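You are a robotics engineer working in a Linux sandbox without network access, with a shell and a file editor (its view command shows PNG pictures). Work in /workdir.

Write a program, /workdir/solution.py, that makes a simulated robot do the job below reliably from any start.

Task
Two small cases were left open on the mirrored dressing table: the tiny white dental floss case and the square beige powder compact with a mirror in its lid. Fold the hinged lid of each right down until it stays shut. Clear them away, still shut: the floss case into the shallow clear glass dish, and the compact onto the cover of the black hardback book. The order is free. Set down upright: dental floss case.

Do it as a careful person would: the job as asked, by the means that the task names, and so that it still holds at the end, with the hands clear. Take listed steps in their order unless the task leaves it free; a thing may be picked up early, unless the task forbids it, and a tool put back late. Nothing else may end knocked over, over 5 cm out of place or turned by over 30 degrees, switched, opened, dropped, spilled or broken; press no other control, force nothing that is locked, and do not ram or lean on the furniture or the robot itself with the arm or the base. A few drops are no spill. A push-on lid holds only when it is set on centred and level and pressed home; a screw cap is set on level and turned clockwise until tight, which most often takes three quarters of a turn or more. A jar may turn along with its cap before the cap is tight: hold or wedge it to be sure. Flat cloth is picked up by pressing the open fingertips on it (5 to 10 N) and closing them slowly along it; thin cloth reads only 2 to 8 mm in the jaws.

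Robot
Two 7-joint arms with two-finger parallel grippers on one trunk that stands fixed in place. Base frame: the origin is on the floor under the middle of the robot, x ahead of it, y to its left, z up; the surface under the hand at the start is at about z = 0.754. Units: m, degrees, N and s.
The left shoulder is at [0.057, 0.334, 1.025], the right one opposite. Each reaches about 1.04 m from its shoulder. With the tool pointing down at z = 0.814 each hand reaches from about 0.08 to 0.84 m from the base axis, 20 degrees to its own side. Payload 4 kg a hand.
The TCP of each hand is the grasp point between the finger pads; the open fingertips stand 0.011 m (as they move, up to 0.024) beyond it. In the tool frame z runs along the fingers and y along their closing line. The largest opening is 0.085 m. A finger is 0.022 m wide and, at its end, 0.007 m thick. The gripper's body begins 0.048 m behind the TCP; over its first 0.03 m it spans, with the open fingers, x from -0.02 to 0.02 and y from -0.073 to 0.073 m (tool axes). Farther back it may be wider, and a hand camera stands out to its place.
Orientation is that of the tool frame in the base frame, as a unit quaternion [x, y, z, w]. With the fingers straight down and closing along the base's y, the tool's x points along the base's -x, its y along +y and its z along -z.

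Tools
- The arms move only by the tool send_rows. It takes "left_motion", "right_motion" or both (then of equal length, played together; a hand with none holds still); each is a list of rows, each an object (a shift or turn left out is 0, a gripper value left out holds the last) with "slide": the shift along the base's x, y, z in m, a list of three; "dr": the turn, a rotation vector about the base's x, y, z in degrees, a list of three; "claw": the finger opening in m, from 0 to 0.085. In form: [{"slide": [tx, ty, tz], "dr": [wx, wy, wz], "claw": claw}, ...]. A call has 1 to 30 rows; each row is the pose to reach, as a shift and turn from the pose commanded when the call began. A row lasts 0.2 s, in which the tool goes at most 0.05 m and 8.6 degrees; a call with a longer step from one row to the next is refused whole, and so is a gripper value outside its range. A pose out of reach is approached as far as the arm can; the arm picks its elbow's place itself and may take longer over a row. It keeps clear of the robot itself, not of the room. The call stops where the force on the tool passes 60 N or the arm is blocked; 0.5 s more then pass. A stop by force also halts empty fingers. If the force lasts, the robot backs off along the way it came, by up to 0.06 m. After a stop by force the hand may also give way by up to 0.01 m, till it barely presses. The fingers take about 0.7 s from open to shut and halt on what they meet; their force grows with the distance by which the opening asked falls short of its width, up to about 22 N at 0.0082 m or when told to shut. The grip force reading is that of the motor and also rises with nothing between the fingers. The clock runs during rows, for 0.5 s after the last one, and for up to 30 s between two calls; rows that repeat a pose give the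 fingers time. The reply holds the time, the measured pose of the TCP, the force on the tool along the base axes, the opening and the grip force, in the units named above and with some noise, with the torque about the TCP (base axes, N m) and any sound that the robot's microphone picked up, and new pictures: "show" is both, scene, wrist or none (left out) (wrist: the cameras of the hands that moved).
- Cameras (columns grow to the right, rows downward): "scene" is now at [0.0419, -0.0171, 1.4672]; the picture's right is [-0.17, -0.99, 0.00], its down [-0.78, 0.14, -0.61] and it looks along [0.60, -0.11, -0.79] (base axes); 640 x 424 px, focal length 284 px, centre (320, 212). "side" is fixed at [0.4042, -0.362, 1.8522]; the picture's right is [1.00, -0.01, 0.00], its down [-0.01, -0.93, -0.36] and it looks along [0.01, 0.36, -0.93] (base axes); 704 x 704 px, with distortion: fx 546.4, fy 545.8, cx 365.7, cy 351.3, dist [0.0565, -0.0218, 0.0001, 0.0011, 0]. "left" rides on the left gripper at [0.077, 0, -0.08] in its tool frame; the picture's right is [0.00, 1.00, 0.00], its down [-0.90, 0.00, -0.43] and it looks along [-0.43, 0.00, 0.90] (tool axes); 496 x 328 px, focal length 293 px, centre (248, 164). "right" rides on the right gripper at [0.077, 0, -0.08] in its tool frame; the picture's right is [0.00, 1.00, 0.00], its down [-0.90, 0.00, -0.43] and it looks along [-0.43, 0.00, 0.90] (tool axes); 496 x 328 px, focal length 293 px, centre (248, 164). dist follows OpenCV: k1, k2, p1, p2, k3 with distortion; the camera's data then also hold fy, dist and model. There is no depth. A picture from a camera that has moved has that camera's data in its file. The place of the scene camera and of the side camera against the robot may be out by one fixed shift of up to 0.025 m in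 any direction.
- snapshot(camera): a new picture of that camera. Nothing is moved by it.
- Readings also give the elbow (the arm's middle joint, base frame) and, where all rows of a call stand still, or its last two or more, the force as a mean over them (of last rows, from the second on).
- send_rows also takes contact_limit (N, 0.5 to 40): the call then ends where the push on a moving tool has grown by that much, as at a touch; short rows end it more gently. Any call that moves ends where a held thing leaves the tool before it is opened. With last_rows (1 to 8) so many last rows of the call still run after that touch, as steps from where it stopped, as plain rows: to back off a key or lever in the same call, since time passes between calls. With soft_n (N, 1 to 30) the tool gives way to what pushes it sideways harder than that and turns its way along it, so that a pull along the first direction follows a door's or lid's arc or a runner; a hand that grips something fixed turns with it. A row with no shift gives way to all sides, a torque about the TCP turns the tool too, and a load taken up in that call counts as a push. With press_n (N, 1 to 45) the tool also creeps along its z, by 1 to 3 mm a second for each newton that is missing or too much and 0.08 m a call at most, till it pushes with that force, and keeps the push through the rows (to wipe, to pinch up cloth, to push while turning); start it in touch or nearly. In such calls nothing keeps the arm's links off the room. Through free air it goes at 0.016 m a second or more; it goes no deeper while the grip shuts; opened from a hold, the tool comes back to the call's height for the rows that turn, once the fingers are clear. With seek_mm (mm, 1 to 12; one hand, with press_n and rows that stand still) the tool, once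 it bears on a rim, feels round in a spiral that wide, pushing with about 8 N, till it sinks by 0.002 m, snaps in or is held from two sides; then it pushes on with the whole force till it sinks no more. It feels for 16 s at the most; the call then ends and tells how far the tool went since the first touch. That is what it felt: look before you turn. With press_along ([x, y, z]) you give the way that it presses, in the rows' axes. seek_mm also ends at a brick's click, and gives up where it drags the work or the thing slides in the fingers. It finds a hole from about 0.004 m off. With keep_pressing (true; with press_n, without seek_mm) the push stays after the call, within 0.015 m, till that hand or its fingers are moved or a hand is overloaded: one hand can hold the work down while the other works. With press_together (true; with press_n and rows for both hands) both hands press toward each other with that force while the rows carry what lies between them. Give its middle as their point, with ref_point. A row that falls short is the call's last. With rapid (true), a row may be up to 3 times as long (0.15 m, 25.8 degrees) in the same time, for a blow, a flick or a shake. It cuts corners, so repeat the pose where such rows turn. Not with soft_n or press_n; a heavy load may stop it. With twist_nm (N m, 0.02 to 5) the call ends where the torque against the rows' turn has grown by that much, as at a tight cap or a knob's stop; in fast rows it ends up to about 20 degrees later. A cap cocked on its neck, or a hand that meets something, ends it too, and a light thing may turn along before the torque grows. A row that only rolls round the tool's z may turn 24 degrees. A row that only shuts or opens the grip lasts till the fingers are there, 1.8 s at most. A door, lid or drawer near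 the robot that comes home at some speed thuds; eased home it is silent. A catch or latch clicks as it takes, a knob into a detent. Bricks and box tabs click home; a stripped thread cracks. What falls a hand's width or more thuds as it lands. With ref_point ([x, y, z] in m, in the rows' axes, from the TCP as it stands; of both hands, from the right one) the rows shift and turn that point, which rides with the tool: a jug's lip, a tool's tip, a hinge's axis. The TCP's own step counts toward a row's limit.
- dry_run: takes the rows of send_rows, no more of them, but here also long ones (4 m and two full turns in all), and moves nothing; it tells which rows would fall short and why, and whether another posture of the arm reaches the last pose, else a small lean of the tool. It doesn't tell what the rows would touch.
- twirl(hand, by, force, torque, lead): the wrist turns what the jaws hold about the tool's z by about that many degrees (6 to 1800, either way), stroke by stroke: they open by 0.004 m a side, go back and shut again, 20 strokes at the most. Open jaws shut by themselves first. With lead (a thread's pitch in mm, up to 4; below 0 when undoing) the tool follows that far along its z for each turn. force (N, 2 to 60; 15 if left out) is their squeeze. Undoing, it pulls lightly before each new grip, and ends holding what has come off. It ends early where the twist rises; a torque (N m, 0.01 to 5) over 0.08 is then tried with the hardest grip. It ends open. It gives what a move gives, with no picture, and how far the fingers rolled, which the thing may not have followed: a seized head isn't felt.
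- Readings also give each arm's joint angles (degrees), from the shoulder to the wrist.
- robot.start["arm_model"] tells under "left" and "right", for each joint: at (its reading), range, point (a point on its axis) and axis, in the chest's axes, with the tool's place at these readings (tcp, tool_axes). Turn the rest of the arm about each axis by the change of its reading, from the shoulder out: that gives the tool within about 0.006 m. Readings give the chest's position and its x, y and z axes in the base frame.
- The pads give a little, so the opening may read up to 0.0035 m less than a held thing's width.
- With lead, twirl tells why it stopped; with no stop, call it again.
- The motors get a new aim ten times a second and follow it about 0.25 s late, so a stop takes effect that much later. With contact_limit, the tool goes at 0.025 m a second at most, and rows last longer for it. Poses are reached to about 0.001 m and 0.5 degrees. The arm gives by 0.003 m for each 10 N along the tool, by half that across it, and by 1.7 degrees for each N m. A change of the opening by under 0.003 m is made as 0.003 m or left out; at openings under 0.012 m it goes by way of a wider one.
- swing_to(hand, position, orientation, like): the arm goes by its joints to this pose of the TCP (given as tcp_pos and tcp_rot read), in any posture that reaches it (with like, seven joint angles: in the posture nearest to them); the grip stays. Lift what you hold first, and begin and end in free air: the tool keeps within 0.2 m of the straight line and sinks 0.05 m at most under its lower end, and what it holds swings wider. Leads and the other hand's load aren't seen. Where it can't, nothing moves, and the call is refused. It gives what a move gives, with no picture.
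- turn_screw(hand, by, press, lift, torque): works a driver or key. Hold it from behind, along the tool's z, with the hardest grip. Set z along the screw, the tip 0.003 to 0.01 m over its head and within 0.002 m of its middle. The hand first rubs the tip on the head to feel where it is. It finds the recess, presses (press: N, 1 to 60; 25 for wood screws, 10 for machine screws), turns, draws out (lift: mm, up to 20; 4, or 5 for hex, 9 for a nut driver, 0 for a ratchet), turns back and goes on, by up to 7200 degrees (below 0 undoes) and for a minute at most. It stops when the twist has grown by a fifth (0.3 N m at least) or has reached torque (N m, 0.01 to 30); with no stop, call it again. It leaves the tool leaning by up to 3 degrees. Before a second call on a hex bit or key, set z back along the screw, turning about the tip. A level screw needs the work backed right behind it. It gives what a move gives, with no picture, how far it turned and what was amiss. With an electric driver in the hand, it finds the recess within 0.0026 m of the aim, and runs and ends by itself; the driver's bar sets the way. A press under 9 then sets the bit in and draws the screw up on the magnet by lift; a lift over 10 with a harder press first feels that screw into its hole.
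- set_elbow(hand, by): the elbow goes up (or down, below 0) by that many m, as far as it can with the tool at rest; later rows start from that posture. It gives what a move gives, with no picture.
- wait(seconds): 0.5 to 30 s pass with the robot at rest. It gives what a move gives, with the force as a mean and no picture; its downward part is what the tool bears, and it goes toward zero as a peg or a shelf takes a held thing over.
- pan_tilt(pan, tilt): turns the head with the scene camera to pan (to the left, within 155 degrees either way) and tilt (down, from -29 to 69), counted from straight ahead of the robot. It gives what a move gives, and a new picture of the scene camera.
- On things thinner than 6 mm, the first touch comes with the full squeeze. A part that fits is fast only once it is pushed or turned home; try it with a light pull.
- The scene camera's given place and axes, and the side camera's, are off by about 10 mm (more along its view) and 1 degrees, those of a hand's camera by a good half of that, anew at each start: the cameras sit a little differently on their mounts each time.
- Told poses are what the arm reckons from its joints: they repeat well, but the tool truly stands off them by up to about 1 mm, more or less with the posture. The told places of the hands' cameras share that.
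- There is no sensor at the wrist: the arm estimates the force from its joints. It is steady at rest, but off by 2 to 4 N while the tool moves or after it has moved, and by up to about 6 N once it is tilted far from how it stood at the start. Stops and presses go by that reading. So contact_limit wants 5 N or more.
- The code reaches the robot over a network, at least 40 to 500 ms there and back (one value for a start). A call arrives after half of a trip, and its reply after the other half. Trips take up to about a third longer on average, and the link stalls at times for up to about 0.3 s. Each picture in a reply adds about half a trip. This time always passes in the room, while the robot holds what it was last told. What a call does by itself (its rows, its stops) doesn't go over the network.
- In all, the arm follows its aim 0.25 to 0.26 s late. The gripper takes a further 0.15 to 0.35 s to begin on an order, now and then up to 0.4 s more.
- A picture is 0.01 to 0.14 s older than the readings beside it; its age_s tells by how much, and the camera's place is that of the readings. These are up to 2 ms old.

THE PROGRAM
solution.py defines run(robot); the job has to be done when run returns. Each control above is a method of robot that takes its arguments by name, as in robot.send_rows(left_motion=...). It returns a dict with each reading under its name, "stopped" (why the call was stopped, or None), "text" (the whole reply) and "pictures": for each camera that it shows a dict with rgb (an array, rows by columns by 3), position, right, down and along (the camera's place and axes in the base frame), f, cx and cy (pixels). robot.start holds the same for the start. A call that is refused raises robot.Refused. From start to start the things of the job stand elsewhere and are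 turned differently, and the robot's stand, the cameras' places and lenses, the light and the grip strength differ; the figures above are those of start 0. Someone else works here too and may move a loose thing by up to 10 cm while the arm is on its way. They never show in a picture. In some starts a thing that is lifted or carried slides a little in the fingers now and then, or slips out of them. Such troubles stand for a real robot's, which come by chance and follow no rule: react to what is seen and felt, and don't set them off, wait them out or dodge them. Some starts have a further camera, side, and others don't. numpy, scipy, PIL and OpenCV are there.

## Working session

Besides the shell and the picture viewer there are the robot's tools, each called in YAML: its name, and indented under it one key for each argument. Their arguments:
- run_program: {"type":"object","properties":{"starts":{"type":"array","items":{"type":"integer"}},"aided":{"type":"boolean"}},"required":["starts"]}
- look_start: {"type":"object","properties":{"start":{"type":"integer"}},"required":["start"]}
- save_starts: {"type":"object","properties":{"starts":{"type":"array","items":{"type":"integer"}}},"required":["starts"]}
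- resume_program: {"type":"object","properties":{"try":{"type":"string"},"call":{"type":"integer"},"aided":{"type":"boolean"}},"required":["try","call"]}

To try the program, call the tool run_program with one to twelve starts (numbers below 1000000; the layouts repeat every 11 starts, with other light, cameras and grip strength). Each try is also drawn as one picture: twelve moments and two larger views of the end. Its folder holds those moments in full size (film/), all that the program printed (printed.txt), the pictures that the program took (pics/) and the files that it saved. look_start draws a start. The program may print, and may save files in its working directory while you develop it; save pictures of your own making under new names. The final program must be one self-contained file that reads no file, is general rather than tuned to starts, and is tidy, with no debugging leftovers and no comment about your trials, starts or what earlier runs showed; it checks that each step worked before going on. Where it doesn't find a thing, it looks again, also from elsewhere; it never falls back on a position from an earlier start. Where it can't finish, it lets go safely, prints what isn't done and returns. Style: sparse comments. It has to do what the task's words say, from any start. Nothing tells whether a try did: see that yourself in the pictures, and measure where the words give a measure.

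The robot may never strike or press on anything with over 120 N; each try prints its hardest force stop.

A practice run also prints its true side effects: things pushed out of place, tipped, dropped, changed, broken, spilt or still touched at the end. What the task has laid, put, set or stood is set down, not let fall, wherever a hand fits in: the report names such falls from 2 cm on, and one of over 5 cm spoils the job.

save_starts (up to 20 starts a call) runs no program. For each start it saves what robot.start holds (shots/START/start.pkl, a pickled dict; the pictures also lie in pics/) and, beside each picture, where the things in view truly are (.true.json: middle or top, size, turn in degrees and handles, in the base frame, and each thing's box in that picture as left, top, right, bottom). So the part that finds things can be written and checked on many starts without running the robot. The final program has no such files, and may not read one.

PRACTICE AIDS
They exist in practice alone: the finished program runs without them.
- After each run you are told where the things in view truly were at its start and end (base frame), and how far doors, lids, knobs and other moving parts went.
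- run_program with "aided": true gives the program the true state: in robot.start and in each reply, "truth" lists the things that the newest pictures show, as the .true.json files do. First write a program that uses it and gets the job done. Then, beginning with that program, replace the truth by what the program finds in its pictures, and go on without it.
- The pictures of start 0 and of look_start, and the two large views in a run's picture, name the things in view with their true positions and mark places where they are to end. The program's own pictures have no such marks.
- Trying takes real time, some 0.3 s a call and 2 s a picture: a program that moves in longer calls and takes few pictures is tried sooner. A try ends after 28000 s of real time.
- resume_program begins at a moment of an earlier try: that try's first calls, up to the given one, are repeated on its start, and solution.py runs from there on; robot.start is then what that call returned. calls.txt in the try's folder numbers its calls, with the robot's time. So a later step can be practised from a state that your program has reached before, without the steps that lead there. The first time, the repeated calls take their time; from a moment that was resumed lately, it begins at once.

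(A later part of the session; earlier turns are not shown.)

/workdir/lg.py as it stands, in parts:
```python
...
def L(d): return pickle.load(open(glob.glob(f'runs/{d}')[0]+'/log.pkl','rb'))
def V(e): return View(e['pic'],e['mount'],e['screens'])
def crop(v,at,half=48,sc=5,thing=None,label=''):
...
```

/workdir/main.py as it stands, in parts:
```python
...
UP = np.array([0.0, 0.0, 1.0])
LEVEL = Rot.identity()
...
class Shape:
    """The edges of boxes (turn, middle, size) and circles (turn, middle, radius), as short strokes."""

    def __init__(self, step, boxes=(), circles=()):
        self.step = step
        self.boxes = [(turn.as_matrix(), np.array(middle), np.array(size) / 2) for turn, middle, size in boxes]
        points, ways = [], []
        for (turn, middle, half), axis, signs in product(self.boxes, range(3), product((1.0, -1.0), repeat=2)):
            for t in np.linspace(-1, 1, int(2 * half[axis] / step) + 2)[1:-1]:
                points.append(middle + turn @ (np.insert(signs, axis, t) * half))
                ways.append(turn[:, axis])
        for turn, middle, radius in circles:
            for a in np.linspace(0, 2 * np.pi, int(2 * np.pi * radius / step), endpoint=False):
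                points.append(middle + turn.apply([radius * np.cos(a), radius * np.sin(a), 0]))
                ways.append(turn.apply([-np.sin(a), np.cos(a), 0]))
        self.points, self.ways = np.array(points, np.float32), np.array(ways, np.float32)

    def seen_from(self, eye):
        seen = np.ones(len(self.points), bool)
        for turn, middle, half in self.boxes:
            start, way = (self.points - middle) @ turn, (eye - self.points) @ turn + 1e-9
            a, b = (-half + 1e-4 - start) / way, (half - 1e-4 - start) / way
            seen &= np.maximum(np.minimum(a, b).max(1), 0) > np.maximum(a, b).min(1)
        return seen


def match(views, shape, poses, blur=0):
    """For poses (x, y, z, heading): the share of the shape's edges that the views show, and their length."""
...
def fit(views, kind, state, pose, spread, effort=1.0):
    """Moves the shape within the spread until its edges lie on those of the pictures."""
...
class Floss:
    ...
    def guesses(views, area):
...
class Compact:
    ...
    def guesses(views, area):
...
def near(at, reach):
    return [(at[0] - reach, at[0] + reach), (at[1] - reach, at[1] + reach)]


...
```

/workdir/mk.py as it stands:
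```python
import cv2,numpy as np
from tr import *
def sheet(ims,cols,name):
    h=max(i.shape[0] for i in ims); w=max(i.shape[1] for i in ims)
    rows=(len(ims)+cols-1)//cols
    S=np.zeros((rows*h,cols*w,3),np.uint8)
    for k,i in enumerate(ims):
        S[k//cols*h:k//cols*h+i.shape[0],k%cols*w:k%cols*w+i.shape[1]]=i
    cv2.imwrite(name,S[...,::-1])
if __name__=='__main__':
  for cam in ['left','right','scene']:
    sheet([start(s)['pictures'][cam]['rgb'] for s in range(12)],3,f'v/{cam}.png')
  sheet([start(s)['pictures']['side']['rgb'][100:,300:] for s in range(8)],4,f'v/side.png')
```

View /workdir/runs/012_start1/film.png

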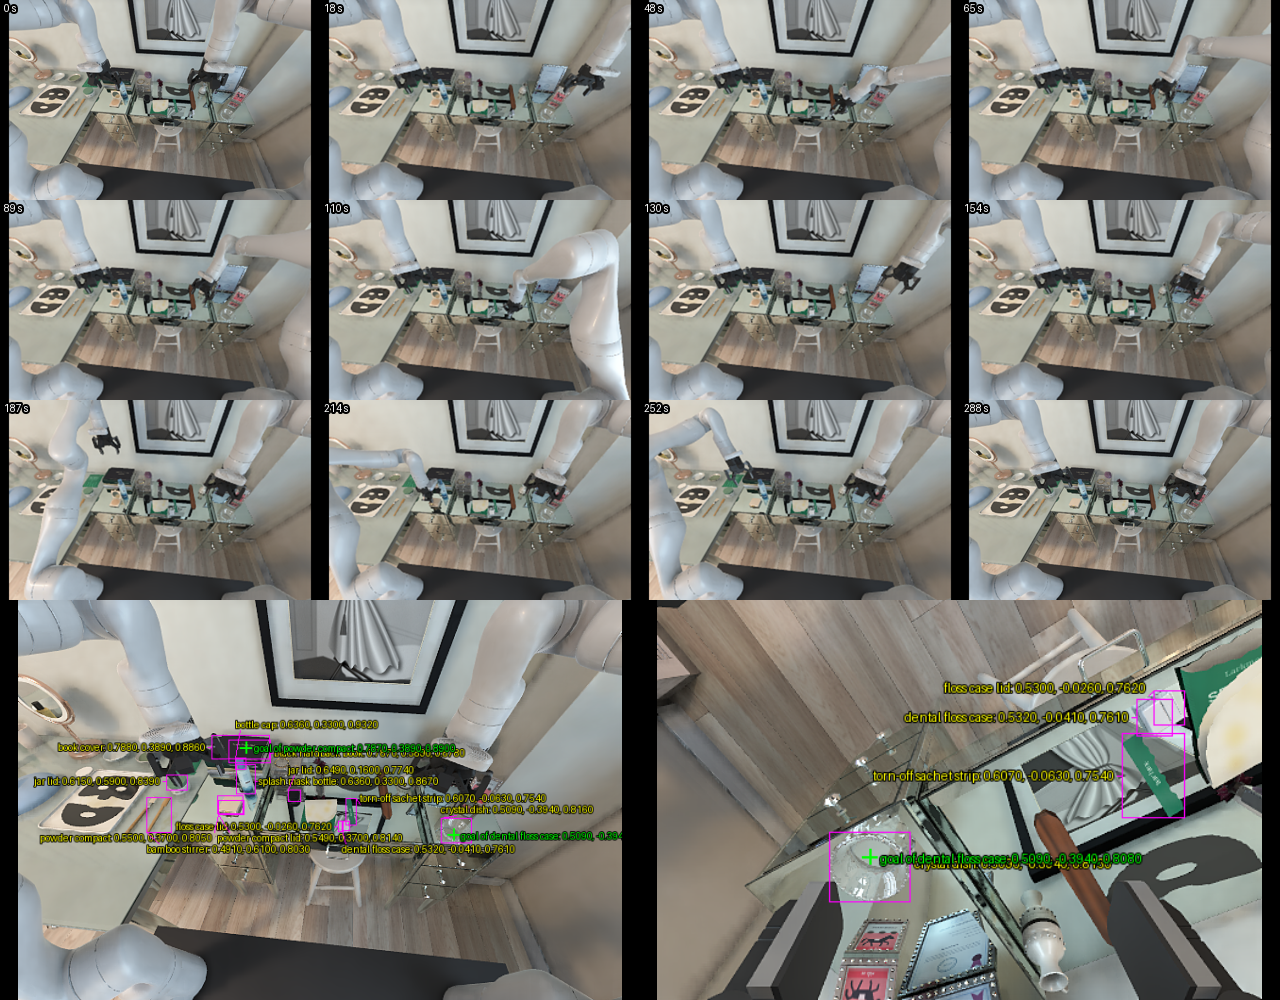

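```bash
cd /workdir && grep -v '  #' runs/012_start5/log.txt | cut -c1-190 | sed -n '12,60p'; grep -E 'left the tool' runs/012_start5/log.txt | cut -c1-330; echo; grep -v '  #' runs/012_start3/log.txt | cut -c1-190 | grep -A24 'FIND powder' | head -40
```

```text
  86.1 FIND floss case [18, 19, 20] None | true [0.557, -0.208, 0.767] h=76 tilt=0 z=[0.754, 0.781] lid=49.2
 101.1 FIND floss case [21, 22, 23, 24, 25, 26] state=50 [0.5569, -0.2078, 0.7552] h=75.5 sc=0.44 ev=57 | true [0.557, -0.208, 0.767] h=76 tilt=0 z=[0.754, 0.781] lid=49.2
 110.5 FIND floss case [27, 28, 29] state=50 [0.5567, -0.2079, 0.7563] h=76.0 sc=0.48 ev=76 | true [0.557, -0.208, 0.767] h=76 tilt=0 z=[0.754, 0.781] lid=49.2
 110.5 >> fold_floss
 113.7 CHECK floss case 30 True state=50 [0.5565, -0.2085, 0.7563] h=76.0 sc=0.65 ev=116 shift [-0.3, -0.7, 0.0, 0.0] | true [0.557, -0.208, 0.767] h=76 tilt=0 z=[0.754, 0.781] lid=49.2
 116.9 CHECK floss case 31 True state=50 [0.5565, -0.2085, 0.7563] h=75.9 sc=0.51 ev=81 shift [-0.2, -0.7, 0.0, -0.0] | true [0.557, -0.208, 0.767] h=76 tilt=0 z=[0.754, 0.781] lid=49.2
 135.0 FIND floss case [32, 33, 34] state=0 [0.556, -0.2111, 0.756] h=76.1 sc=0.64 ev=68 | true [0.556, -0.211, 0.767] h=76 tilt=0 z=[0.754, 0.781] lid=-0.0
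 135.0 >> pick_up
 135.0 >> press_shut
 138.0 CHECK floss case 35 True state=0 [0.5562, -0.2108, 0.756] h=75.9 sc=0.57 ev=28 shift [0.2, 0.3, 0.0, -0.1] | true [0.556, -0.211, 0.767] h=76 tilt=0 z=[0.754, 0.781] lid=-0.0
 142.5 !! press_shut the lid is not down
 142.5 !! pick_up the lid is not down
 150.3 FIND floss case [36, 37, 38] state=0 [0.5566, -0.2111, 0.7557] h=76.4 sc=0.65 ev=67 | true [0.557, -0.211, 0.767] h=76 tilt=0 z=[0.754, 0.781] lid=-0.0
 150.3 >> pick_up
 150.3 >> press_shut
 155.1 CHECK floss case 39 True state=0 [0.5571, -0.2112, 0.7557] h=75.5 sc=0.58 ev=29 shift [0.5, -0.1, 0.0, -0.9] | true [0.557, -0.211, 0.767] h=76 tilt=0 z=[0.754, 0.781] lid=-0.0
 161.4 !! press_shut the lid is not down
 161.4 !! pick_up the lid is not down
 169.4 FIND floss case [40, 41, 42] state=0 [0.5572, -0.2106, 0.7559] h=76.3 sc=0.66 ev=69 | true [0.557, -0.211, 0.767] h=76 tilt=0 z=[0.754, 0.781] lid=-0.0
 169.4 >> pick_up
 169.4 >> press_shut
 174.3 CHECK floss case 43 True state=0 [0.5576, -0.2099, 0.7559] h=76.3 sc=0.61 ev=30 shift [0.4, 0.7, 0.0, 0.0] | true [0.557, -0.211, 0.767] h=76 tilt=0 z=[0.754, 0.781] lid=-0.0
 186.1 CHECK floss case 44 True state=0 [0.5585, -0.2102, 0.7537] h=75.5 sc=0.58 ev=50 shift [1.2, 0.4, 0.0, -0.8] | true [0.557, -0.211, 0.767] h=76 tilt=0 z=[0.754, 0.781] lid=-0.0
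 187.8 >> carry
 190.5 !! carry it slipped out of the fingers
 198.4 FIND floss case [45, 46, 47] None | true [0.498, -0.281, 0.761] h=-150 tilt=90 z=[0.754, 0.769] lid=0.2
 215.5 FIND floss case [48, 49, 50, 51, 52, 53] None | true [0.498, -0.281, 0.761] h=-150 tilt=90 z=[0.754, 0.769] lid=0.2
 233.5 FIND floss case [54, 55, 56, 57, 58, 59] None | true [0.498, -0.281, 0.761] h=-150 tilt=90 z=[0.754, 0.769] lid=0.2
 250.7 FIND floss case [60, 61, 62, 63, 64, 65] None | true [0.498, -0.281, 0.761] h=-150 tilt=90 z=[0.754, 0.769] lid=0.2
 269.6 FIND powder compact [66, 67, 68, 69, 70] state=100 [0.5316, 0.3251, 0.8004] h=152.8 sc=0.54 ev=195 | true [0.53, 0.325, 0.805] h=153 tilt=0 z=[0.8, 0.811] lid=100.0
 269.6 FIND black book [66, 67, 68, 69, 70] state=0 [0.7874, 0.3898, 0.8874] h=-0.2 sc=0.48 ev=159 | true [0.787, 0.389, 0.878] h=-180 tilt=0 z=[0.872, 0.885] lid=None
 269.6 FIND bottle [66, 67, 68, 69, 70] state=0 [0.6368, 0.3305, 0.9474] h=0.0 sc=0.59 ev=29 | true [0.636, 0.33, 0.932] h=-150 tilt=0 z=[0.917, 0.947] lid=None
 284.0 FIND black book [71, 72, 73] state=0 [0.7873, 0.3901, 0.8857] h=-0.3 sc=0.53 ev=309 | true [0.787, 0.389, 0.878] h=-180 tilt=0 z=[0.872, 0.885] lid=None
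 293.0 FIND powder compact [74, 75, 76] state=100 [0.531, 0.3248, 0.799] h=153.5 sc=0.57 ev=326 | true [0.53, 0.325, 0.805] h=153 tilt=0 z=[0.8, 0.811] lid=100.0
 293.0 >> fold_compact
 298.8 CHECK powder compact 77 True state=100 [0.5313, 0.3251, 0.799] h=153.8 sc=0.56 ev=285 shift [0.2, 0.3, 0.0, 0.3] | true [0.53, 0.325, 0.805] h=153 tilt=0 z=[0.8, 0.811] lid=100.0
 302.0 CHECK powder compact 78 True state=100 [0.5314, 0.3245, 0.799] h=153.1 sc=0.56 ev=211 shift [0.4, -0.3, 0.0, -0.3] | true [0.53, 0.325, 0.805] h=153 tilt=0 z=[0.8, 0.811] lid=100.0
 321.0 FIND powder compact [79, 80, 81] state=0 [0.5312, 0.3244, 0.7982] h=153.5 sc=0.65 ev=153 | true [0.531, 0.325, 0.805] h=153 tilt=0 z=[0.8, 0.811] lid=-0.0
 321.0 >> pick_up
 321.0 >> press_shut
 325.1 CHECK powder compact 82 True state=0 [0.5318, 0.3262, 0.7982] h=153.4 sc=0.59 ev=93 shift [0.6, 1.8, 0.0, -0.1] | true [0.531, 0.325, 0.805] h=153 tilt=0 z=[0.8, 0.811] lid=-0.0
 336.3 CHECK powder compact 83 True state=0 [0.5316, 0.3247, 0.8003] h=153.0 sc=0.56 ev=101 shift [0.4, 0.3, 0.0, -0.5] | true [0.531, 0.325, 0.805] h=153 tilt=0 z=[0.8, 0.811] lid=-0.0
 339.0 >> carry
 341.2 !! carry it slipped out of the fingers
 349.2 FIND powder compact [84, 85, 86] state=0 [0.5358, 0.3218, 0.7987] h=160.2 sc=0.67 ev=160 | true [0.536, 0.322, 0.805] h=160 tilt=0 z=[0.8, 0.811] lid=-0.0
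 349.2 >> pick_up
 349.2 >> press_shut
 353.4 CHECK powder compact 87 True state=0 [0.5369, 0.3233, 0.7987] h=159.7 sc=0.60 ev=95 shift [1.2, 1.5, 0.0, -0.6] | true [0.536, 0.322, 0.805] h=160 tilt=0 z=[0.8, 0.811] lid=-0.0
 364.6 CHECK powder compact 88 True state=0 [0.5368, 0.3225, 0.8002] h=160.1 sc=0.58 ev=106 shift [1.0, 0.7, 0.0, -0.1] | true [0.536, 0.322, 0.805] h=160 tilt=0 z=[0.8, 0.811] lid=-0.0
 190.5   #72 send_ r 15 at [0.5429, -0.3045, 0.8893] F [0.4, 1.6, -0.3] w 0.0 j [92, 11, 55, 143] STOP: stopped in row 9 (right hand): the held thing left the tool; the commanded pose is now the measured one
 341.2   #125 send_ l 23 at [0.5285, 0.3205, 0.9625] F [2.2, 0.0, -1.0] w 0.028 j [95, 27, 62, 88] STOP: stopped in row 7 (left hand): the held thing left the tool; the commanded pose is now the measured one HEARD: thud

 184.2 FIND powder compact [28, 29, 30, 31, 32] state=0 [0.512, 0.4475, 0.7891] h=39.0 sc=0.36 ev=48 | true [0.508, 0.448, 0.805] h=131 tilt=0 z=[0.8, 0.811] lid=100.0
 184.2 FIND black book [28, 29, 30, 31, 32] state=0 [0.7868, 0.438, 0.8857] h=-0.3 sc=0.51 ev=167 | true [0.787, 0.439, 0.878] h=-180 tilt=0 z=[0.872, 0.885] lid=None
 184.2 FIND bottle [28, 29, 30, 31, 32] state=0 [0.6358, 0.3787, 0.9469] h=0.0 sc=0.60 ev=27 | true [0.636, 0.38, 0.932] h=-150 tilt=0 z=[0.917, 0.947] lid=None
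 193.8 FIND black book [33, 34, 35] state=0 [0.7862, 0.4377, 0.8873] h=-0.4 sc=0.53 ev=312 | true [0.787, 0.439, 0.878] h=-180 tilt=0 z=[0.872, 0.885] lid=None
 203.2 FIND powder compact [36, 37, 38] state=100 [0.5081, 0.447, 0.7967] h=41.1 sc=0.40 ev=164 | true [0.508, 0.448, 0.805] h=131 tilt=0 z=[0.8, 0.811] lid=100.0
 203.2 >> fold_compact
 208.8 CHECK powder compact 39 True state=100 [0.5115, 0.4466, 0.7967] h=41.1 sc=0.52 ev=73 shift [3.3, -0.4, 0.0, 0.0] | true [0.508, 0.448, 0.805] h=131 tilt=0 z=[0.8, 0.811] lid=100.0
 212.1 CHECK powder compact 40 True state=100 [0.5114, 0.4479, 0.7967] h=41.0 sc=0.23 ev=5 shift [3.3, 0.9, 0.0, -0.1] | true [0.508, 0.448, 0.805] h=131 tilt=0 z=[0.8, 0.811] lid=100.0
 230.7 FIND powder compact [41, 42, 43] state=0 [0.532, 0.3979, 0.7917] h=44.6 sc=0.58 ev=131 | true [0.532, 0.4, 0.805] h=136 tilt=0 z=[0.8, 0.811] lid=100.1
 238.0 FIND powder compact [44, 45, 46] state=100 [0.5324, 0.3991, 0.797] h=46.6 sc=0.43 ev=187 | true [0.532, 0.4, 0.805] h=136 tilt=0 z=[0.8, 0.811] lid=100.1
 238.0 >> fold_compact
 241.4 CHECK powder compact 47 True state=100 [0.5327, 0.4024, 0.797] h=54.9 sc=0.45 ev=79 shift [0.2, 3.3, 0.0, 8.3] | true [0.532, 0.4, 0.805] h=136 tilt=0 z=[0.8, 0.811] lid=100.1
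 244.7 CHECK powder compact 48 False state=100 [0.5294, 0.3982, 0.797] h=57.2 sc=0.28 ev=23 shift [-3.0, -0.9, 0.0, 10.6] | true [0.532, 0.4, 0.805] h=136 tilt=0 z=[0.8, 0.811] lid=100.1
 244.7 !! fold_compact it is no longer where it was
 253.6 FIND powder compact [49, 50, 51] state=100 [0.5324, 0.3984, 0.7989] h=46.7 sc=0.44 ev=197 | true [0.532, 0.4, 0.805] h=136 tilt=0 z=[0.8, 0.811] lid=100.1
 253.6 >> fold_compact
 257.5 CHECK powder compact 52 True state=100 [0.5363, 0.4009, 0.7989] h=46.8 sc=0.57 ev=86 shift [3.9, 2.5, 0.0, 0.1] | true [0.532, 0.4, 0.805] h=136 tilt=0 z=[0.8, 0.811] lid=100.1
 260.9 CHECK powder compact 53 False state=100 [0.5284, 0.3976, 0.7989] h=56.2 sc=0.27 ev=17 shift [-4.0, -0.8, 0.0, 9.5] | true [0.532, 0.4, 0.805] h=136 tilt=0 z=[0.8, 0.811] lid=100.1
 260.9 !! fold_compact it is no longer where it was
 269.6 FIND powder compact [54, 55, 56] state=100 [0.5324, 0.3987, 0.7979] h=46.3 sc=0.44 ev=194 | true [0.532, 0.4, 0.805] h=136 tilt=0 z=[0.8, 0.811] lid=100.1
 269.6 >> fold_compact
 273.6 CHECK powder compact 57 True state=100 [0.5316, 0.4019, 0.7979] h=54.5 sc=0.44 ev=64 shift [-0.8, 3.2, 0.0, 8.2] | true [0.532, 0.4, 0.805] h=136 tilt=0 z=[0.8, 0.811] lid=100.1
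 276.9 CHECK powder compact 58 False state=100 [0.531, 0.4014, 0.7979] h=54.9 sc=0.25 ev=13 shift [-1.3, 2.7, 0.0, 8.6] | true [0.532, 0.4, 0.805] h=136 tilt=0 z=[0.8, 0.811] lid=100.1
 276.9 !! fold_compact it is no longer where it was
 285.7 FIND powder compact [59, 60, 61] state=100 [0.5325, 0.3987, 0.7972] h=46.1 sc=0.44 ev=192 | true [0.532, 0.4, 0.805] h=136 tilt=0 z=[0.8, 0.811] lid=100.1
 285.7 >> fold_compact
 289.4 CHECK powder compact 62 True state=100 [0.5324, 0.4022, 0.7972] h=54.0 sc=0.53 ev=100 shift [-0.1, 3.5, 0.0, 7.9] | true [0.532, 0.4, 0.805] h=136 tilt=0 z=[0.8, 0.811] lid=100.1
 292.9 CHECK powder compact 63 True state=100 [0.5326, 0.4017, 0.7972] h=53.7 sc=0.25 ev=13 shift [0.1, 3.0, 0.0, 7.6] | true [0.532, 0.4, 0.805] h=136 tilt=0 z=[0.8, 0.811] lid=100.1
 313.4 FIND powder compact [64, 65, 66] state=100 [0.5323, 0.3989, 0.7977] h=46.6 sc=0.44 ev=196 | true [0.532, 0.4, 0.805] h=136 tilt=0 z=[0.8, 0.811] lid=100.1
 313.4 >> fold_compact
 317.4 CHECK powder compact 67 True state=100 [0.5378, 0.401, 0.7977] h=46.7 sc=0.57 ev=86 shift [5.5, 2.1, 0.0, 0.1] | true [0.532, 0.4, 0.805] h=136 tilt=0 z=[0.8, 0.811] lid=100.1
 320.8 CHECK powder compact 68 False state=100 [0.527, 0.397, 0.7977] h=55.4 sc=0.28 ev=23 shift [-5.4, -1.9, 0.0, 8.9] | true [0.532, 0.4, 0.805] h=136 tilt=0 z=[0.8, 0.811] lid=100.1
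 320.8 !! fold_compact it is no longer where it was
 329.5 FIND powder compact [69, 70, 71] state=100 [0.5322, 0.399, 0.7961] h=47.0 sc=0.43 ev=186 | true [0.532, 0.4, 0.805] h=136 tilt=0 z=[0.8, 0.811] lid=100.1
 329.5 >> fold_compact
 333.3 CHECK powder compact 72 True state=100 [0.5358, 0.402, 0.7961] h=50.3 sc=0.48 ev=65 shift [3.5, 3.0, 0.0, 3.3] | true [0.532, 0.4, 0.805] h=136 tilt=0 z=[0.8, 0.811] lid=100.1
 336.7 CHECK powder compact 73 False state=100 [0.5313, 0.4022, 0.7961] h=55.6 sc=0.31 ev=31 shift [-0.9, 3.2, 0.0, 8.6] | true [0.532, 0.4, 0.805] h=136 tilt=0 z=[0.8, 0.811] lid=100.1
 336.7 !! fold_compact it is no longer where it was
 345.4 FIND powder compact [74, 75, 76] state=100 [0.5323, 0.3991, 0.7955] h=46.4 sc=0.43 ev=183 | true [0.532, 0.4, 0.805] h=136 tilt=0 z=[0.8, 0.811] lid=100.1
 345.4 >> fold_compact
```

```bash
cd /workdir && python3 - <<'EOF'
from lg import *
ims=[]
for d,idx in (('012_start1',[24,25,26,27]),('012_start5',[45,46,47,49])):
    E=L(d)
    for i in idx: ims.append(crop(V(E[i]),np.array(E[i]['truth']['dental floss case']['centre']),40,4,label=f'{d} {i}'))
    print({k:v for k,v in E[idx[0]]['truth'].items() if 'floss' in k})
sheet(ims,4,'v/a.png')
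EOF
sed -n '/135.0 >> press/,/187.8/p' runs/012_start5/log.txt | cut -c1-170 | grep -v FIND
```

```text
{'floss case lid': {'name': 'floss case lid', 'centre': [0.53, -0.026, 0.762], 'handles': [[0.53, -0.025, 0.754]], 'moves': 'turns', 'axis': [0.99, 0.14, 0.0], 'pivot': [0.531, -0.034, 0.769], 'now': 1.0, 'shut_open': [0.0, 115.0]}, 'dental floss case': {'name': 'dental floss case', 'centre': [0.532, -0.041, 0.761], 'size': [0.034, 0.015, 0.027], 'yaw': -172.0, 'tilt': 90, 'foot_top_z': [0.754, 0.769]}}
{'floss case lid': {'name': 'floss case lid', 'centre': [0.484, -0.289, 0.762], 'handles': [[0.484, -0.289, 0.754]], 'moves': 'turns', 'axis': [-0.5, 0.86, 0.0], 'pivot': [0.491, -0.285, 0.769], 'now': 0.2, 'shut_open': [0.0, 115.0]}, 'dental floss case': {'name': 'dental floss case', 'centre': [0.498, -0.281, 0.761], 'size': [0.034, 0.015, 0.027], 'yaw': -60.0, 'tilt': 90, 'foot_top_z': [0.754, 0.769]}}
 135.0 >> press_shut
 138.0   #49 send_ r 6 at [0.5559, -0.2116, 0.8285] F [-0.3, -0.6, 0.8] w 0.0 j [90, 15, 50, 141]
 138.0 CHECK floss case 35 True state=0 [0.5562, -0.2108, 0.756] h=75.9 sc=0.57 ev=28 shift [0.2, 0.3, 0.0, -0.1] | true [0.556, -0.211, 0.767] h=76 tilt=0 z=[0.754, 0.78
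 141.4   #50 send_ r 12 at [0.5565, -0.2113, 0.8115] F [-1.8, -0.3, 9.3] w 0.0 j [91, 16, 48, 140]
 142.5   #51 send_ r 1 at [0.5558, -0.2117, 0.8306] F [-0.2, -0.2, 0.5] w 0.0 j [90, 15, 50, 140]
 142.5 !! press_shut the lid is not down
 142.5 !! pick_up the lid is not down
 144.1   #52 send_ r 3 at [0.5567, -0.2113, 0.9307] F [-0.6, -0.2, -0.4] w 0.0 j [83, 12, 65, 143]
 145.6   #53 send_ r 3 at [0.5449, -0.2095, 0.9306] F [0.7, -0.4, -0.5] w 0.0851 j [78, 11, 72, 150]
 148.0   #54 send_ r 7 at [0.5705, -0.229, 0.9296] F [-1.4, 1.6, 1.2] w 0.0851 j [68, -6, 80, 125]
 150.3   #55 send_ r 7 at [0.5572, -0.2, 0.9297] F [-1.1, -0.1, -0.5] w 0.0851 j [85, -6, 61, 76]
 150.3 >> pick_up
 150.3 >> press_shut
 155.1   #56 send_ r 15 at [0.5568, -0.2112, 0.8291] F [-1.4, -0.4, 0.0] w 0.0 j [90, 14, 50, 142]
 155.1 CHECK floss case 39 True state=0 [0.5571, -0.2112, 0.7557] h=75.5 sc=0.58 ev=29 shift [0.5, -0.1, 0.0, -0.9] | true [0.557, -0.211, 0.767] h=76 tilt=0 z=[0.754, 0.
 158.8   #57 send_ r 12 at [0.5569, -0.2117, 0.8119] F [-0.5, -0.4, 2.1] w 0.0 j [91, 15, 48, 141] STOP: stopped in row 12 (right hand): the force on the tool changed by 
 160.4   #58 send_ r 4 at [0.5573, -0.2112, 0.8115] F [-1.7, -1.0, 11.5] w 0.0 j [91, 15, 47, 141]
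 161.4   #59 send_ r 1 at [0.5564, -0.2112, 0.8305] F [0.1, -0.2, 0.5] w 0.0 j [90, 14, 50, 141]
 161.4 !! press_shut the lid is not down
 161.4 !! pick_up the lid is not down
 163.1   #60 send_ r 3 at [0.5568, -0.2114, 0.9298] F [0.1, -0.1, -1.2] w 0.0 j [83, 12, 64, 143]
 164.5   #61 send_ r 3 at [0.5449, -0.2093, 0.9292] F [0.6, 0.0, -0.2] w 0.0851 j [79, 11, 72, 149]
 166.9   #62 send_ r 7 at [0.5704, -0.2283, 0.9297] F [-0.1, 2.3, 1.0] w 0.0851 j [68, -6, 80, 125]
 169.4   #63 send_ r 7 at [0.5575, -0.1994, 0.9302] F [-0.1, 0.8, -1.7] w 0.0851 j [84, -5, 62, 76]
 169.4 >> pick_up
 169.4 >> press_shut
 174.3   #64 send_ r 15 at [0.5571, -0.2103, 0.8287] F [0.4, 0.1, -0.2] w 0.0 j [90, 14, 50, 141]
 174.3 CHECK floss case 43 True state=0 [0.5576, -0.2099, 0.7559] h=76.3 sc=0.61 ev=30 shift [0.4, 0.7, 0.0, 0.0] | true [0.557, -0.211, 0.767] h=76 tilt=0 z=[0.754, 0.78
 177.9   #65 send_ r 12 at [0.5578, -0.21, 0.8118] F [0.2, -0.6, 2.0] w 0.0 j [90, 15, 48, 141] STOP: stopped in row 12 (right hand): the force on the tool changed by as 
 179.6   #66 send_ r 3 at [0.5574, -0.2102, 0.8118] F [-0.5, -0.5, 1.9] w 0.0 j [90, 15, 48, 141] STOP: stopped in row 3 (right hand): the force on the tool changed by as
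 180.6   #67 send_ r 1 at [0.5571, -0.2107, 0.8363] F [0.5, 0.3, -1.5] w 0.0 j [90, 14, 51, 141]
 182.4   #68 send_ r 5 at [0.5571, -0.2106, 0.8329] F [0.6, -0.5, 0.5] w 0.0339 j [90, 15, 51, 141]
 185.0   #69 send_ r 9 at [0.5567, -0.2106, 0.7881] F [-0.3, 0.3, 1.3] w 0.0339 j [92, 16, 45, 140]
 186.1   #70 send_ r 1 at [0.5569, -0.2105, 0.7885] F [-0.2, 0.2, 1.3] w 0.0339 j [92, 16, 45, 140]
 186.1 CHECK floss case 44 True state=0 [0.5585, -0.2102, 0.7537] h=75.5 sc=0.58 ev=50 shift [1.2, 0.4, 0.0, -0.8] | true [0.557, -0.211, 0.767] h=76 tilt=0 z=[0.754, 0.7
 187.8   #71 send_ r 2 at [0.5568, -0.2105, 0.7884] F [-0.2, 0.3, 1.3] w 0.0147 j [92, 16, 45, 140]
```

View /workdir/v/a.png

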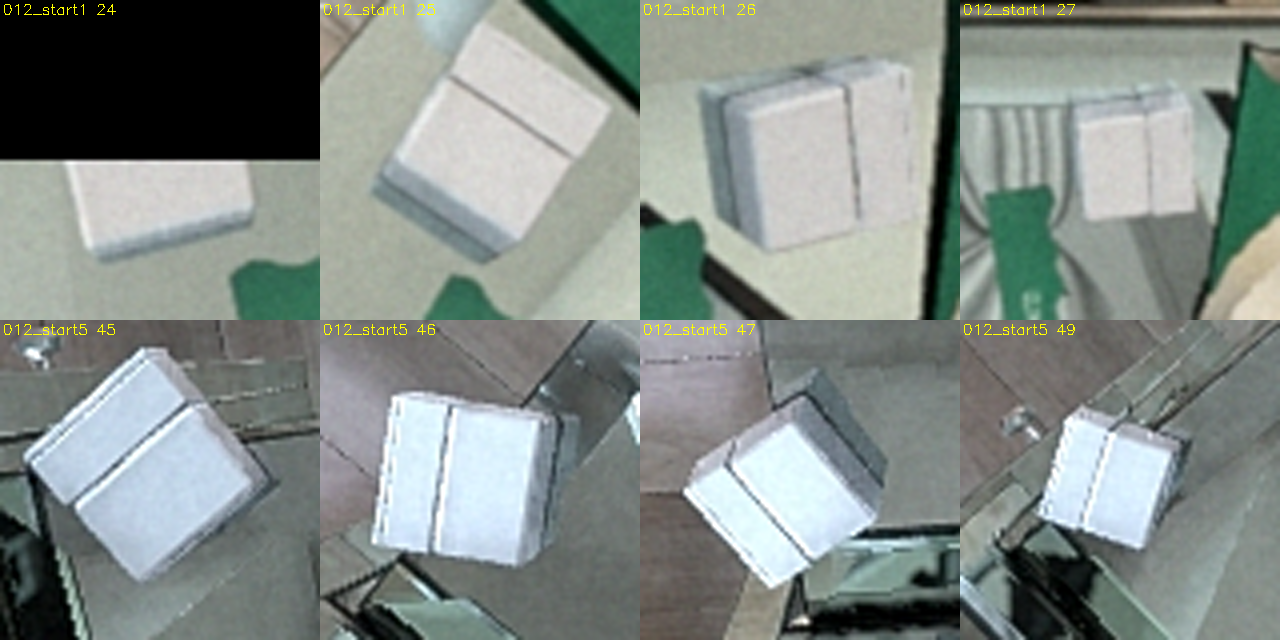

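```bash
cd /workdir && python3 - <<'EOF'
from lg import *
import main as M
np.set_printoptions(precision=4,suppress=True,linewidth=220)
E=L('012_start3'); ims=[]
for idx in ([28,29,30,31,32],[36,37,38],[44,45,46]):
    vs=[V(E[i]) for i in idx]; t=E[idx[-1]]['truth']['powder compact']
    for g in list(Compact.guesses(vs,near(t['centre'],.13)))[::9]: print(g)
    for w in (0,90,180,270):
        b=fit(vs,Compact,100,[*t['centre'][:2],.8,t['yaw']+w],Compact.spread); print(idx,w,b.pose,b.score,b.evidence)
        if w==0: ims+=[crop(v,b.at+UP*.02,80,2,b) for v in vs[:3]]
E=L('012_start5')
idx=[18,19,20];vs=[V(E[i]) for i in idx]; t=E[idx[-1]]['truth']['dental floss case']
print([E[i]['truth']['dental floss case']['centre'] for i in range(12,22)],[E[i]['t'] for i in range(12,22)])
ims+=[crop(v,t['centre'],80,2) for v in vs]
sheet(ims,3,'v/a.png')
EOF
grep -v '  #' runs/012_start5/log.txt | cut -c1-190 | sed -n '4,12p'
```

```text
(0, [np.float64(0.4990000000000001), np.float64(0.4500000000000001), np.float64(0.8014000000000001), np.float64(0.0)])
(0, [np.float64(0.378), np.float64(0.47200000000000014), np.float64(0.8134000000000001), np.float64(0.0)])
[28, 29, 30, 31, 32] 0 [  0.508    0.4463   0.8002 131.1203] 0.51193005 0.1775784
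[28, 29, 30, 31, 32] 90 [  0.508    0.4463   0.8    221.4623] 0.2596318 0.0429451
[28, 29, 30, 31, 32] 180 [  0.508    0.4458   0.8006 311.0327] 0.26251975 0.044751596
[28, 29, 30, 31, 32] 270 [  0.5077   0.4467   0.7991 401.3237] 0.29215702 0.05023217
(0, [np.float64(0.5100000000000001), np.float64(0.4500000000000001), np.float64(0.7894000000000001), np.float64(0.0)])
[36, 37, 38] 0 [  0.5079   0.4462   0.8004 130.7268] 0.5422189 0.28890586
[36, 37, 38] 90 [  0.508    0.4464   0.7992 220.0117] 0.3385773 0.124728136
[36, 37, 38] 180 [  0.5081   0.4463   0.7988 310.3738] 0.33444124 0.117145054
[36, 37, 38] 270 [  0.5082   0.4465   0.7988 400.5705] 0.4243127 0.18202353
(0, [np.float64(0.5340000000000001), np.float64(0.40200000000000014), np.float64(0.7894000000000001), np.float64(0.0)])
(0, [np.float64(0.402), np.float64(0.4680000000000002), np.float64(0.8734000000000002), np.float64(0.0)])
[44, 45, 46] 0 [  0.5324   0.3982   0.8005 136.2345] 0.5577559 0.30436245
[44, 45, 46] 90 [  0.5325   0.3982   0.799  225.802 ] 0.33118168 0.11830322
[44, 45, 46] 180 [  0.5328   0.398    0.7997 316.6647] 0.36866814 0.14664903
[44, 45, 46] 270 [  0.5325   0.3986   0.799  406.1371] 0.44733855 0.20047241
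[[0.507, -0.145, 0.767], [0.507, -0.145, 0.767], [0.507, -0.146, 0.767], [0.507, -0.146, 0.767], [0.507, -0.146, 0.767], [0.545, -0.194, 0.767], [0.557, -0.208, 0.767], [0.557, -0.208, 0.767], [0.557, -0.208, 0.767], [0.557, -0.208, 0.767]] [51.0, 54.3, 68.2, 70.5, 73.0, 77.7, 81.3, 83.7, 86.1, 88.7]
  46.4 FIND floss case [9, 10, 11] state=100 [0.507, -0.145, 0.7565] h=101.3 sc=0.53 ev=103 | true [0.507, -0.145, 0.767] h=102 tilt=0 z=[0.754, 0.781] lid=100.7
  46.4 >> fold_floss
  51.0 CHECK floss case 12 True state=100 [0.5071, -0.1456, 0.7565] h=101.9 sc=0.68 ev=132 shift [0.1, -0.5, 0.0, 0.6] | true [0.507, -0.145, 0.767] h=102 tilt=0 z=[0.754, 0.781] lid=100.7
  54.3 CHECK floss case 13 True state=100 [0.5071, -0.1454, 0.7565] h=101.3 sc=0.56 ev=86 shift [0.1, -0.4, 0.0, 0.0] | true [0.507, -0.145, 0.767] h=102 tilt=0 z=[0.754, 0.781] lid=100.7
  73.0 FIND floss case [14, 15, 16] state=50 [0.5074, -0.1461, 0.7556] h=101.0 sc=0.46 ev=77 | true [0.507, -0.146, 0.767] h=102 tilt=0 z=[0.754, 0.781] lid=49.3
  73.0 >> fold_floss
  77.7 CHECK floss case 17 False state=50 [0.5117, -0.1511, 0.7556] h=88.4 sc=0.10 ev=-26 shift [4.3, -5.0, 0.0, -12.7] | true [0.545, -0.194, 0.767] h=82 tilt=0 z=[0.754, 0.781] lid=49.2
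  77.7 !! fold_floss it is no longer where it was
  86.1 FIND floss case [18, 19, 20] None | true [0.557, -0.208, 0.767] h=76 tilt=0 z=[0.754, 0.781] lid=49.2
```

View /workdir/v/a.png

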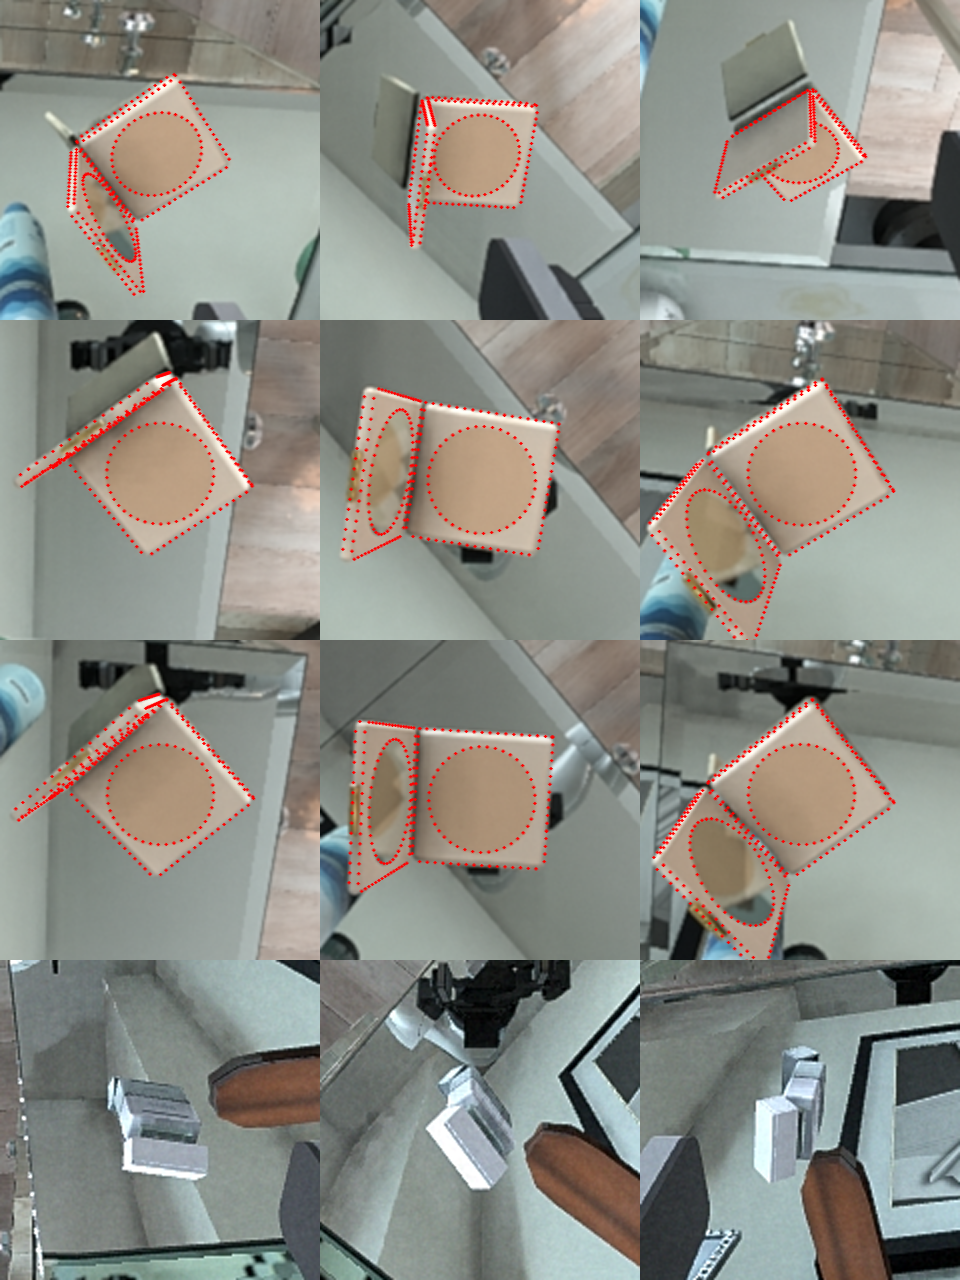

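```bash
cd /workdir && cat > t_step.py <<'EOF'
from lg import *
np.set_printoptions(precision=3,suppress=True,linewidth=220)
ims=[]
for d in sorted(glob.glob('runs/012_*'))+sorted(glob.glob('runs/011_*')):
    E=L(d[5:]); vs=[V(e) for e in E[:6]]; T=E[-1]['truth']; sh=np.array(T['black hardback book']['centre'][:2])-[.736,.339]
    S=Shape(0.005,[(LEVEL,[0,0,0],[0.2,0,0])])
    ys=np.arange(-0.5,-0.15,0.0005); out=[]
    for z in (0.8,0.754):
        P=np.array([[0.6,y,z,0] for y in ys]); sc,ln=match(vs,S,P,0.0); sc=sc.copy(); o=[]
        for k in range(4):
            i=sc.argmax(); o.append(f'{ys[i]-sh[1]:.3f}:{sc[i]:.2f}'); sc[abs(ys-ys[i])<.006]=-1
        out.append(' '.join(o))
    print(d,sh,' | '.join(out))
E=L('012_start5'); sheet([e['pic']['rgb'] for e in E[:6]],3,'v/a.png')
EOF
python3 t_step.py
```

```text
/workdir/main.py:211: RuntimeWarning: invalid value encountered in scalar divide
  return hits / counted, counted * shape.step / len(views)
Traceback (most recent call last):
  File "/workdir/t_step.py", line 11, in <module>
    i=sc.argmax(); o.append(f'{ys[i]-sh[1]:.3f}:{sc[i]:.2f}'); sc[abs(ys-ys[i])<.006]=-1
                                                 ~~^^^
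IndexError: invalid index to scalar variable.
```

View /workdir/v/a.png

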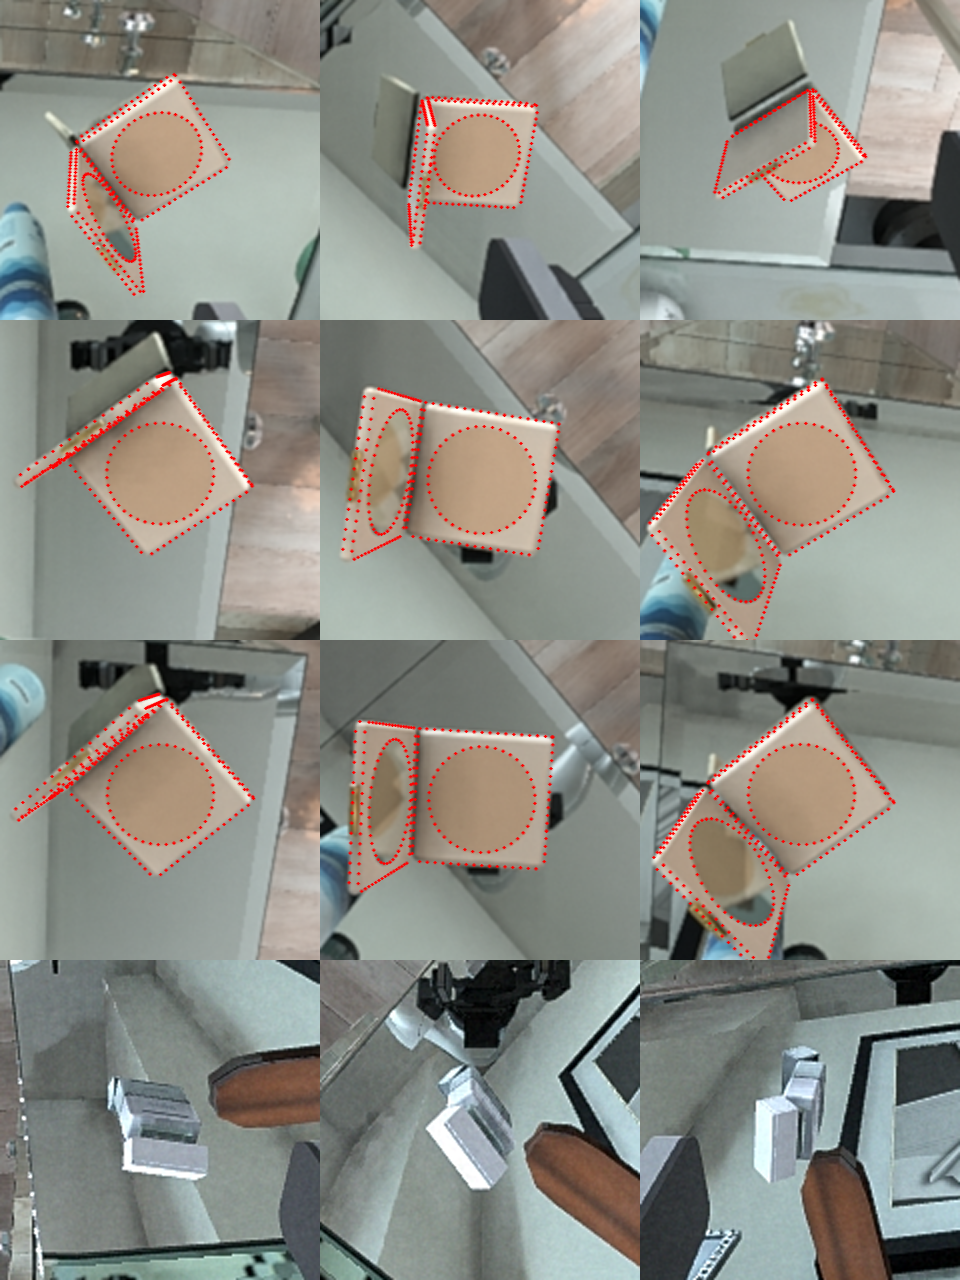

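```bash
cd /workdir && python3 - <<'EOF'
s=open('main.py').read()
def rep(a,b,n=1):
    global s
    assert s.count(a)==n,(a,s.count(a))
    s=s.replace(a,b)
rep('''    """The edges of boxes (turn, middle, size) and circles (turn, middle, radius), as short strokes."""

    def __init__(self, step, boxes=(), circles=()):''','''    """The edges of boxes (turn, middle, size), circles (turn, middle, radius) and lines, as short strokes."""

    def __init__(self, step, boxes=(), circles=(), lines=()):''')
rep('''        points, ways = [], []
        for (turn, middle, half), axis, signs in product(self.boxes, range(3), product((1.0, -1.0), repeat=2)):
            for t in np.linspace(-1, 1, int(2 * half[axis] / step) + 2)[1:-1]:
                points.append(middle + turn @ (np.insert(signs, axis, t) * half))
                ways.append(turn[:, axis])
''','''        points, ways, lines = [], [], list(lines)
        for (turn, middle, half), axis, signs in product(self.boxes, range(3), product((1.0, -1.0), repeat=2)):
            lines.append([middle + turn @ (np.insert(signs, axis, end) * half) for end in (-1, 1)])
        for a, b in np.array(lines):
            for t in np.linspace(0, 1, int(np.linalg.norm(b - a) / step) + 2)[1:-1]:
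                points.append(a + t * (b - a))
                ways.append((b - a) / np.linalg.norm(b - a))
''')
open('main.py','w').write(s)
EOF
sed -i 's/S=Shape(0.005,\[(LEVEL,\[0,0,0\],\[0.2,0,0\])\])/S=Shape(0.005,lines=[([-.1,0,0],[.1,0,0])])/' t_step.py; python3 t_step.py
```

```text
runs/012_start0 [0.001 0.   ] -0.376:0.53 -0.368:0.35 -0.390:0.24 -0.331:0.17 | -0.379:0.56 -0.372:0.40 -0.252:0.36 -0.232:0.29
runs/012_start1 [0.051 0.05 ] -0.379:0.60 -0.371:0.33 -0.390:0.27 -0.365:0.26 | -0.382:0.48 -0.372:0.39 -0.262:0.32 -0.357:0.29
runs/012_start2 [0.051 0.05 ] -0.380:0.60 -0.372:0.30 -0.390:0.26 -0.351:0.21 | -0.383:0.44 -0.373:0.39 -0.255:0.32 -0.357:0.30
runs/012_start3 [0.051 0.1  ] -0.380:0.55 -0.349:0.27 -0.391:0.23 -0.252:0.15 | -0.375:0.36 -0.358:0.30 -0.254:0.29 -0.262:0.26
runs/012_start4 [0.001 0.05 ] -0.377:0.52 -0.370:0.40 -0.389:0.28 -0.364:0.22 | -0.373:0.48 -0.253:0.47 -0.381:0.39 -0.356:0.37
runs/012_start5 [0.051 0.05 ] -0.379:0.62 -0.373:0.34 -0.390:0.33 -0.340:0.20 | -0.382:0.43 -0.372:0.40 -0.254:0.29 -0.357:0.28
runs/011_start0 [0. 0.] -0.379:0.63 -0.373:0.35 -0.390:0.28 -0.367:0.27 | -0.374:0.57 -0.255:0.42 -0.382:0.39 -0.357:0.29
runs/011_start9 [0. 0.] -0.377:0.55 -0.391:0.31 -0.369:0.30 -0.327:0.16 | -0.380:0.50 -0.373:0.43 -0.256:0.40 -0.266:0.31
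```

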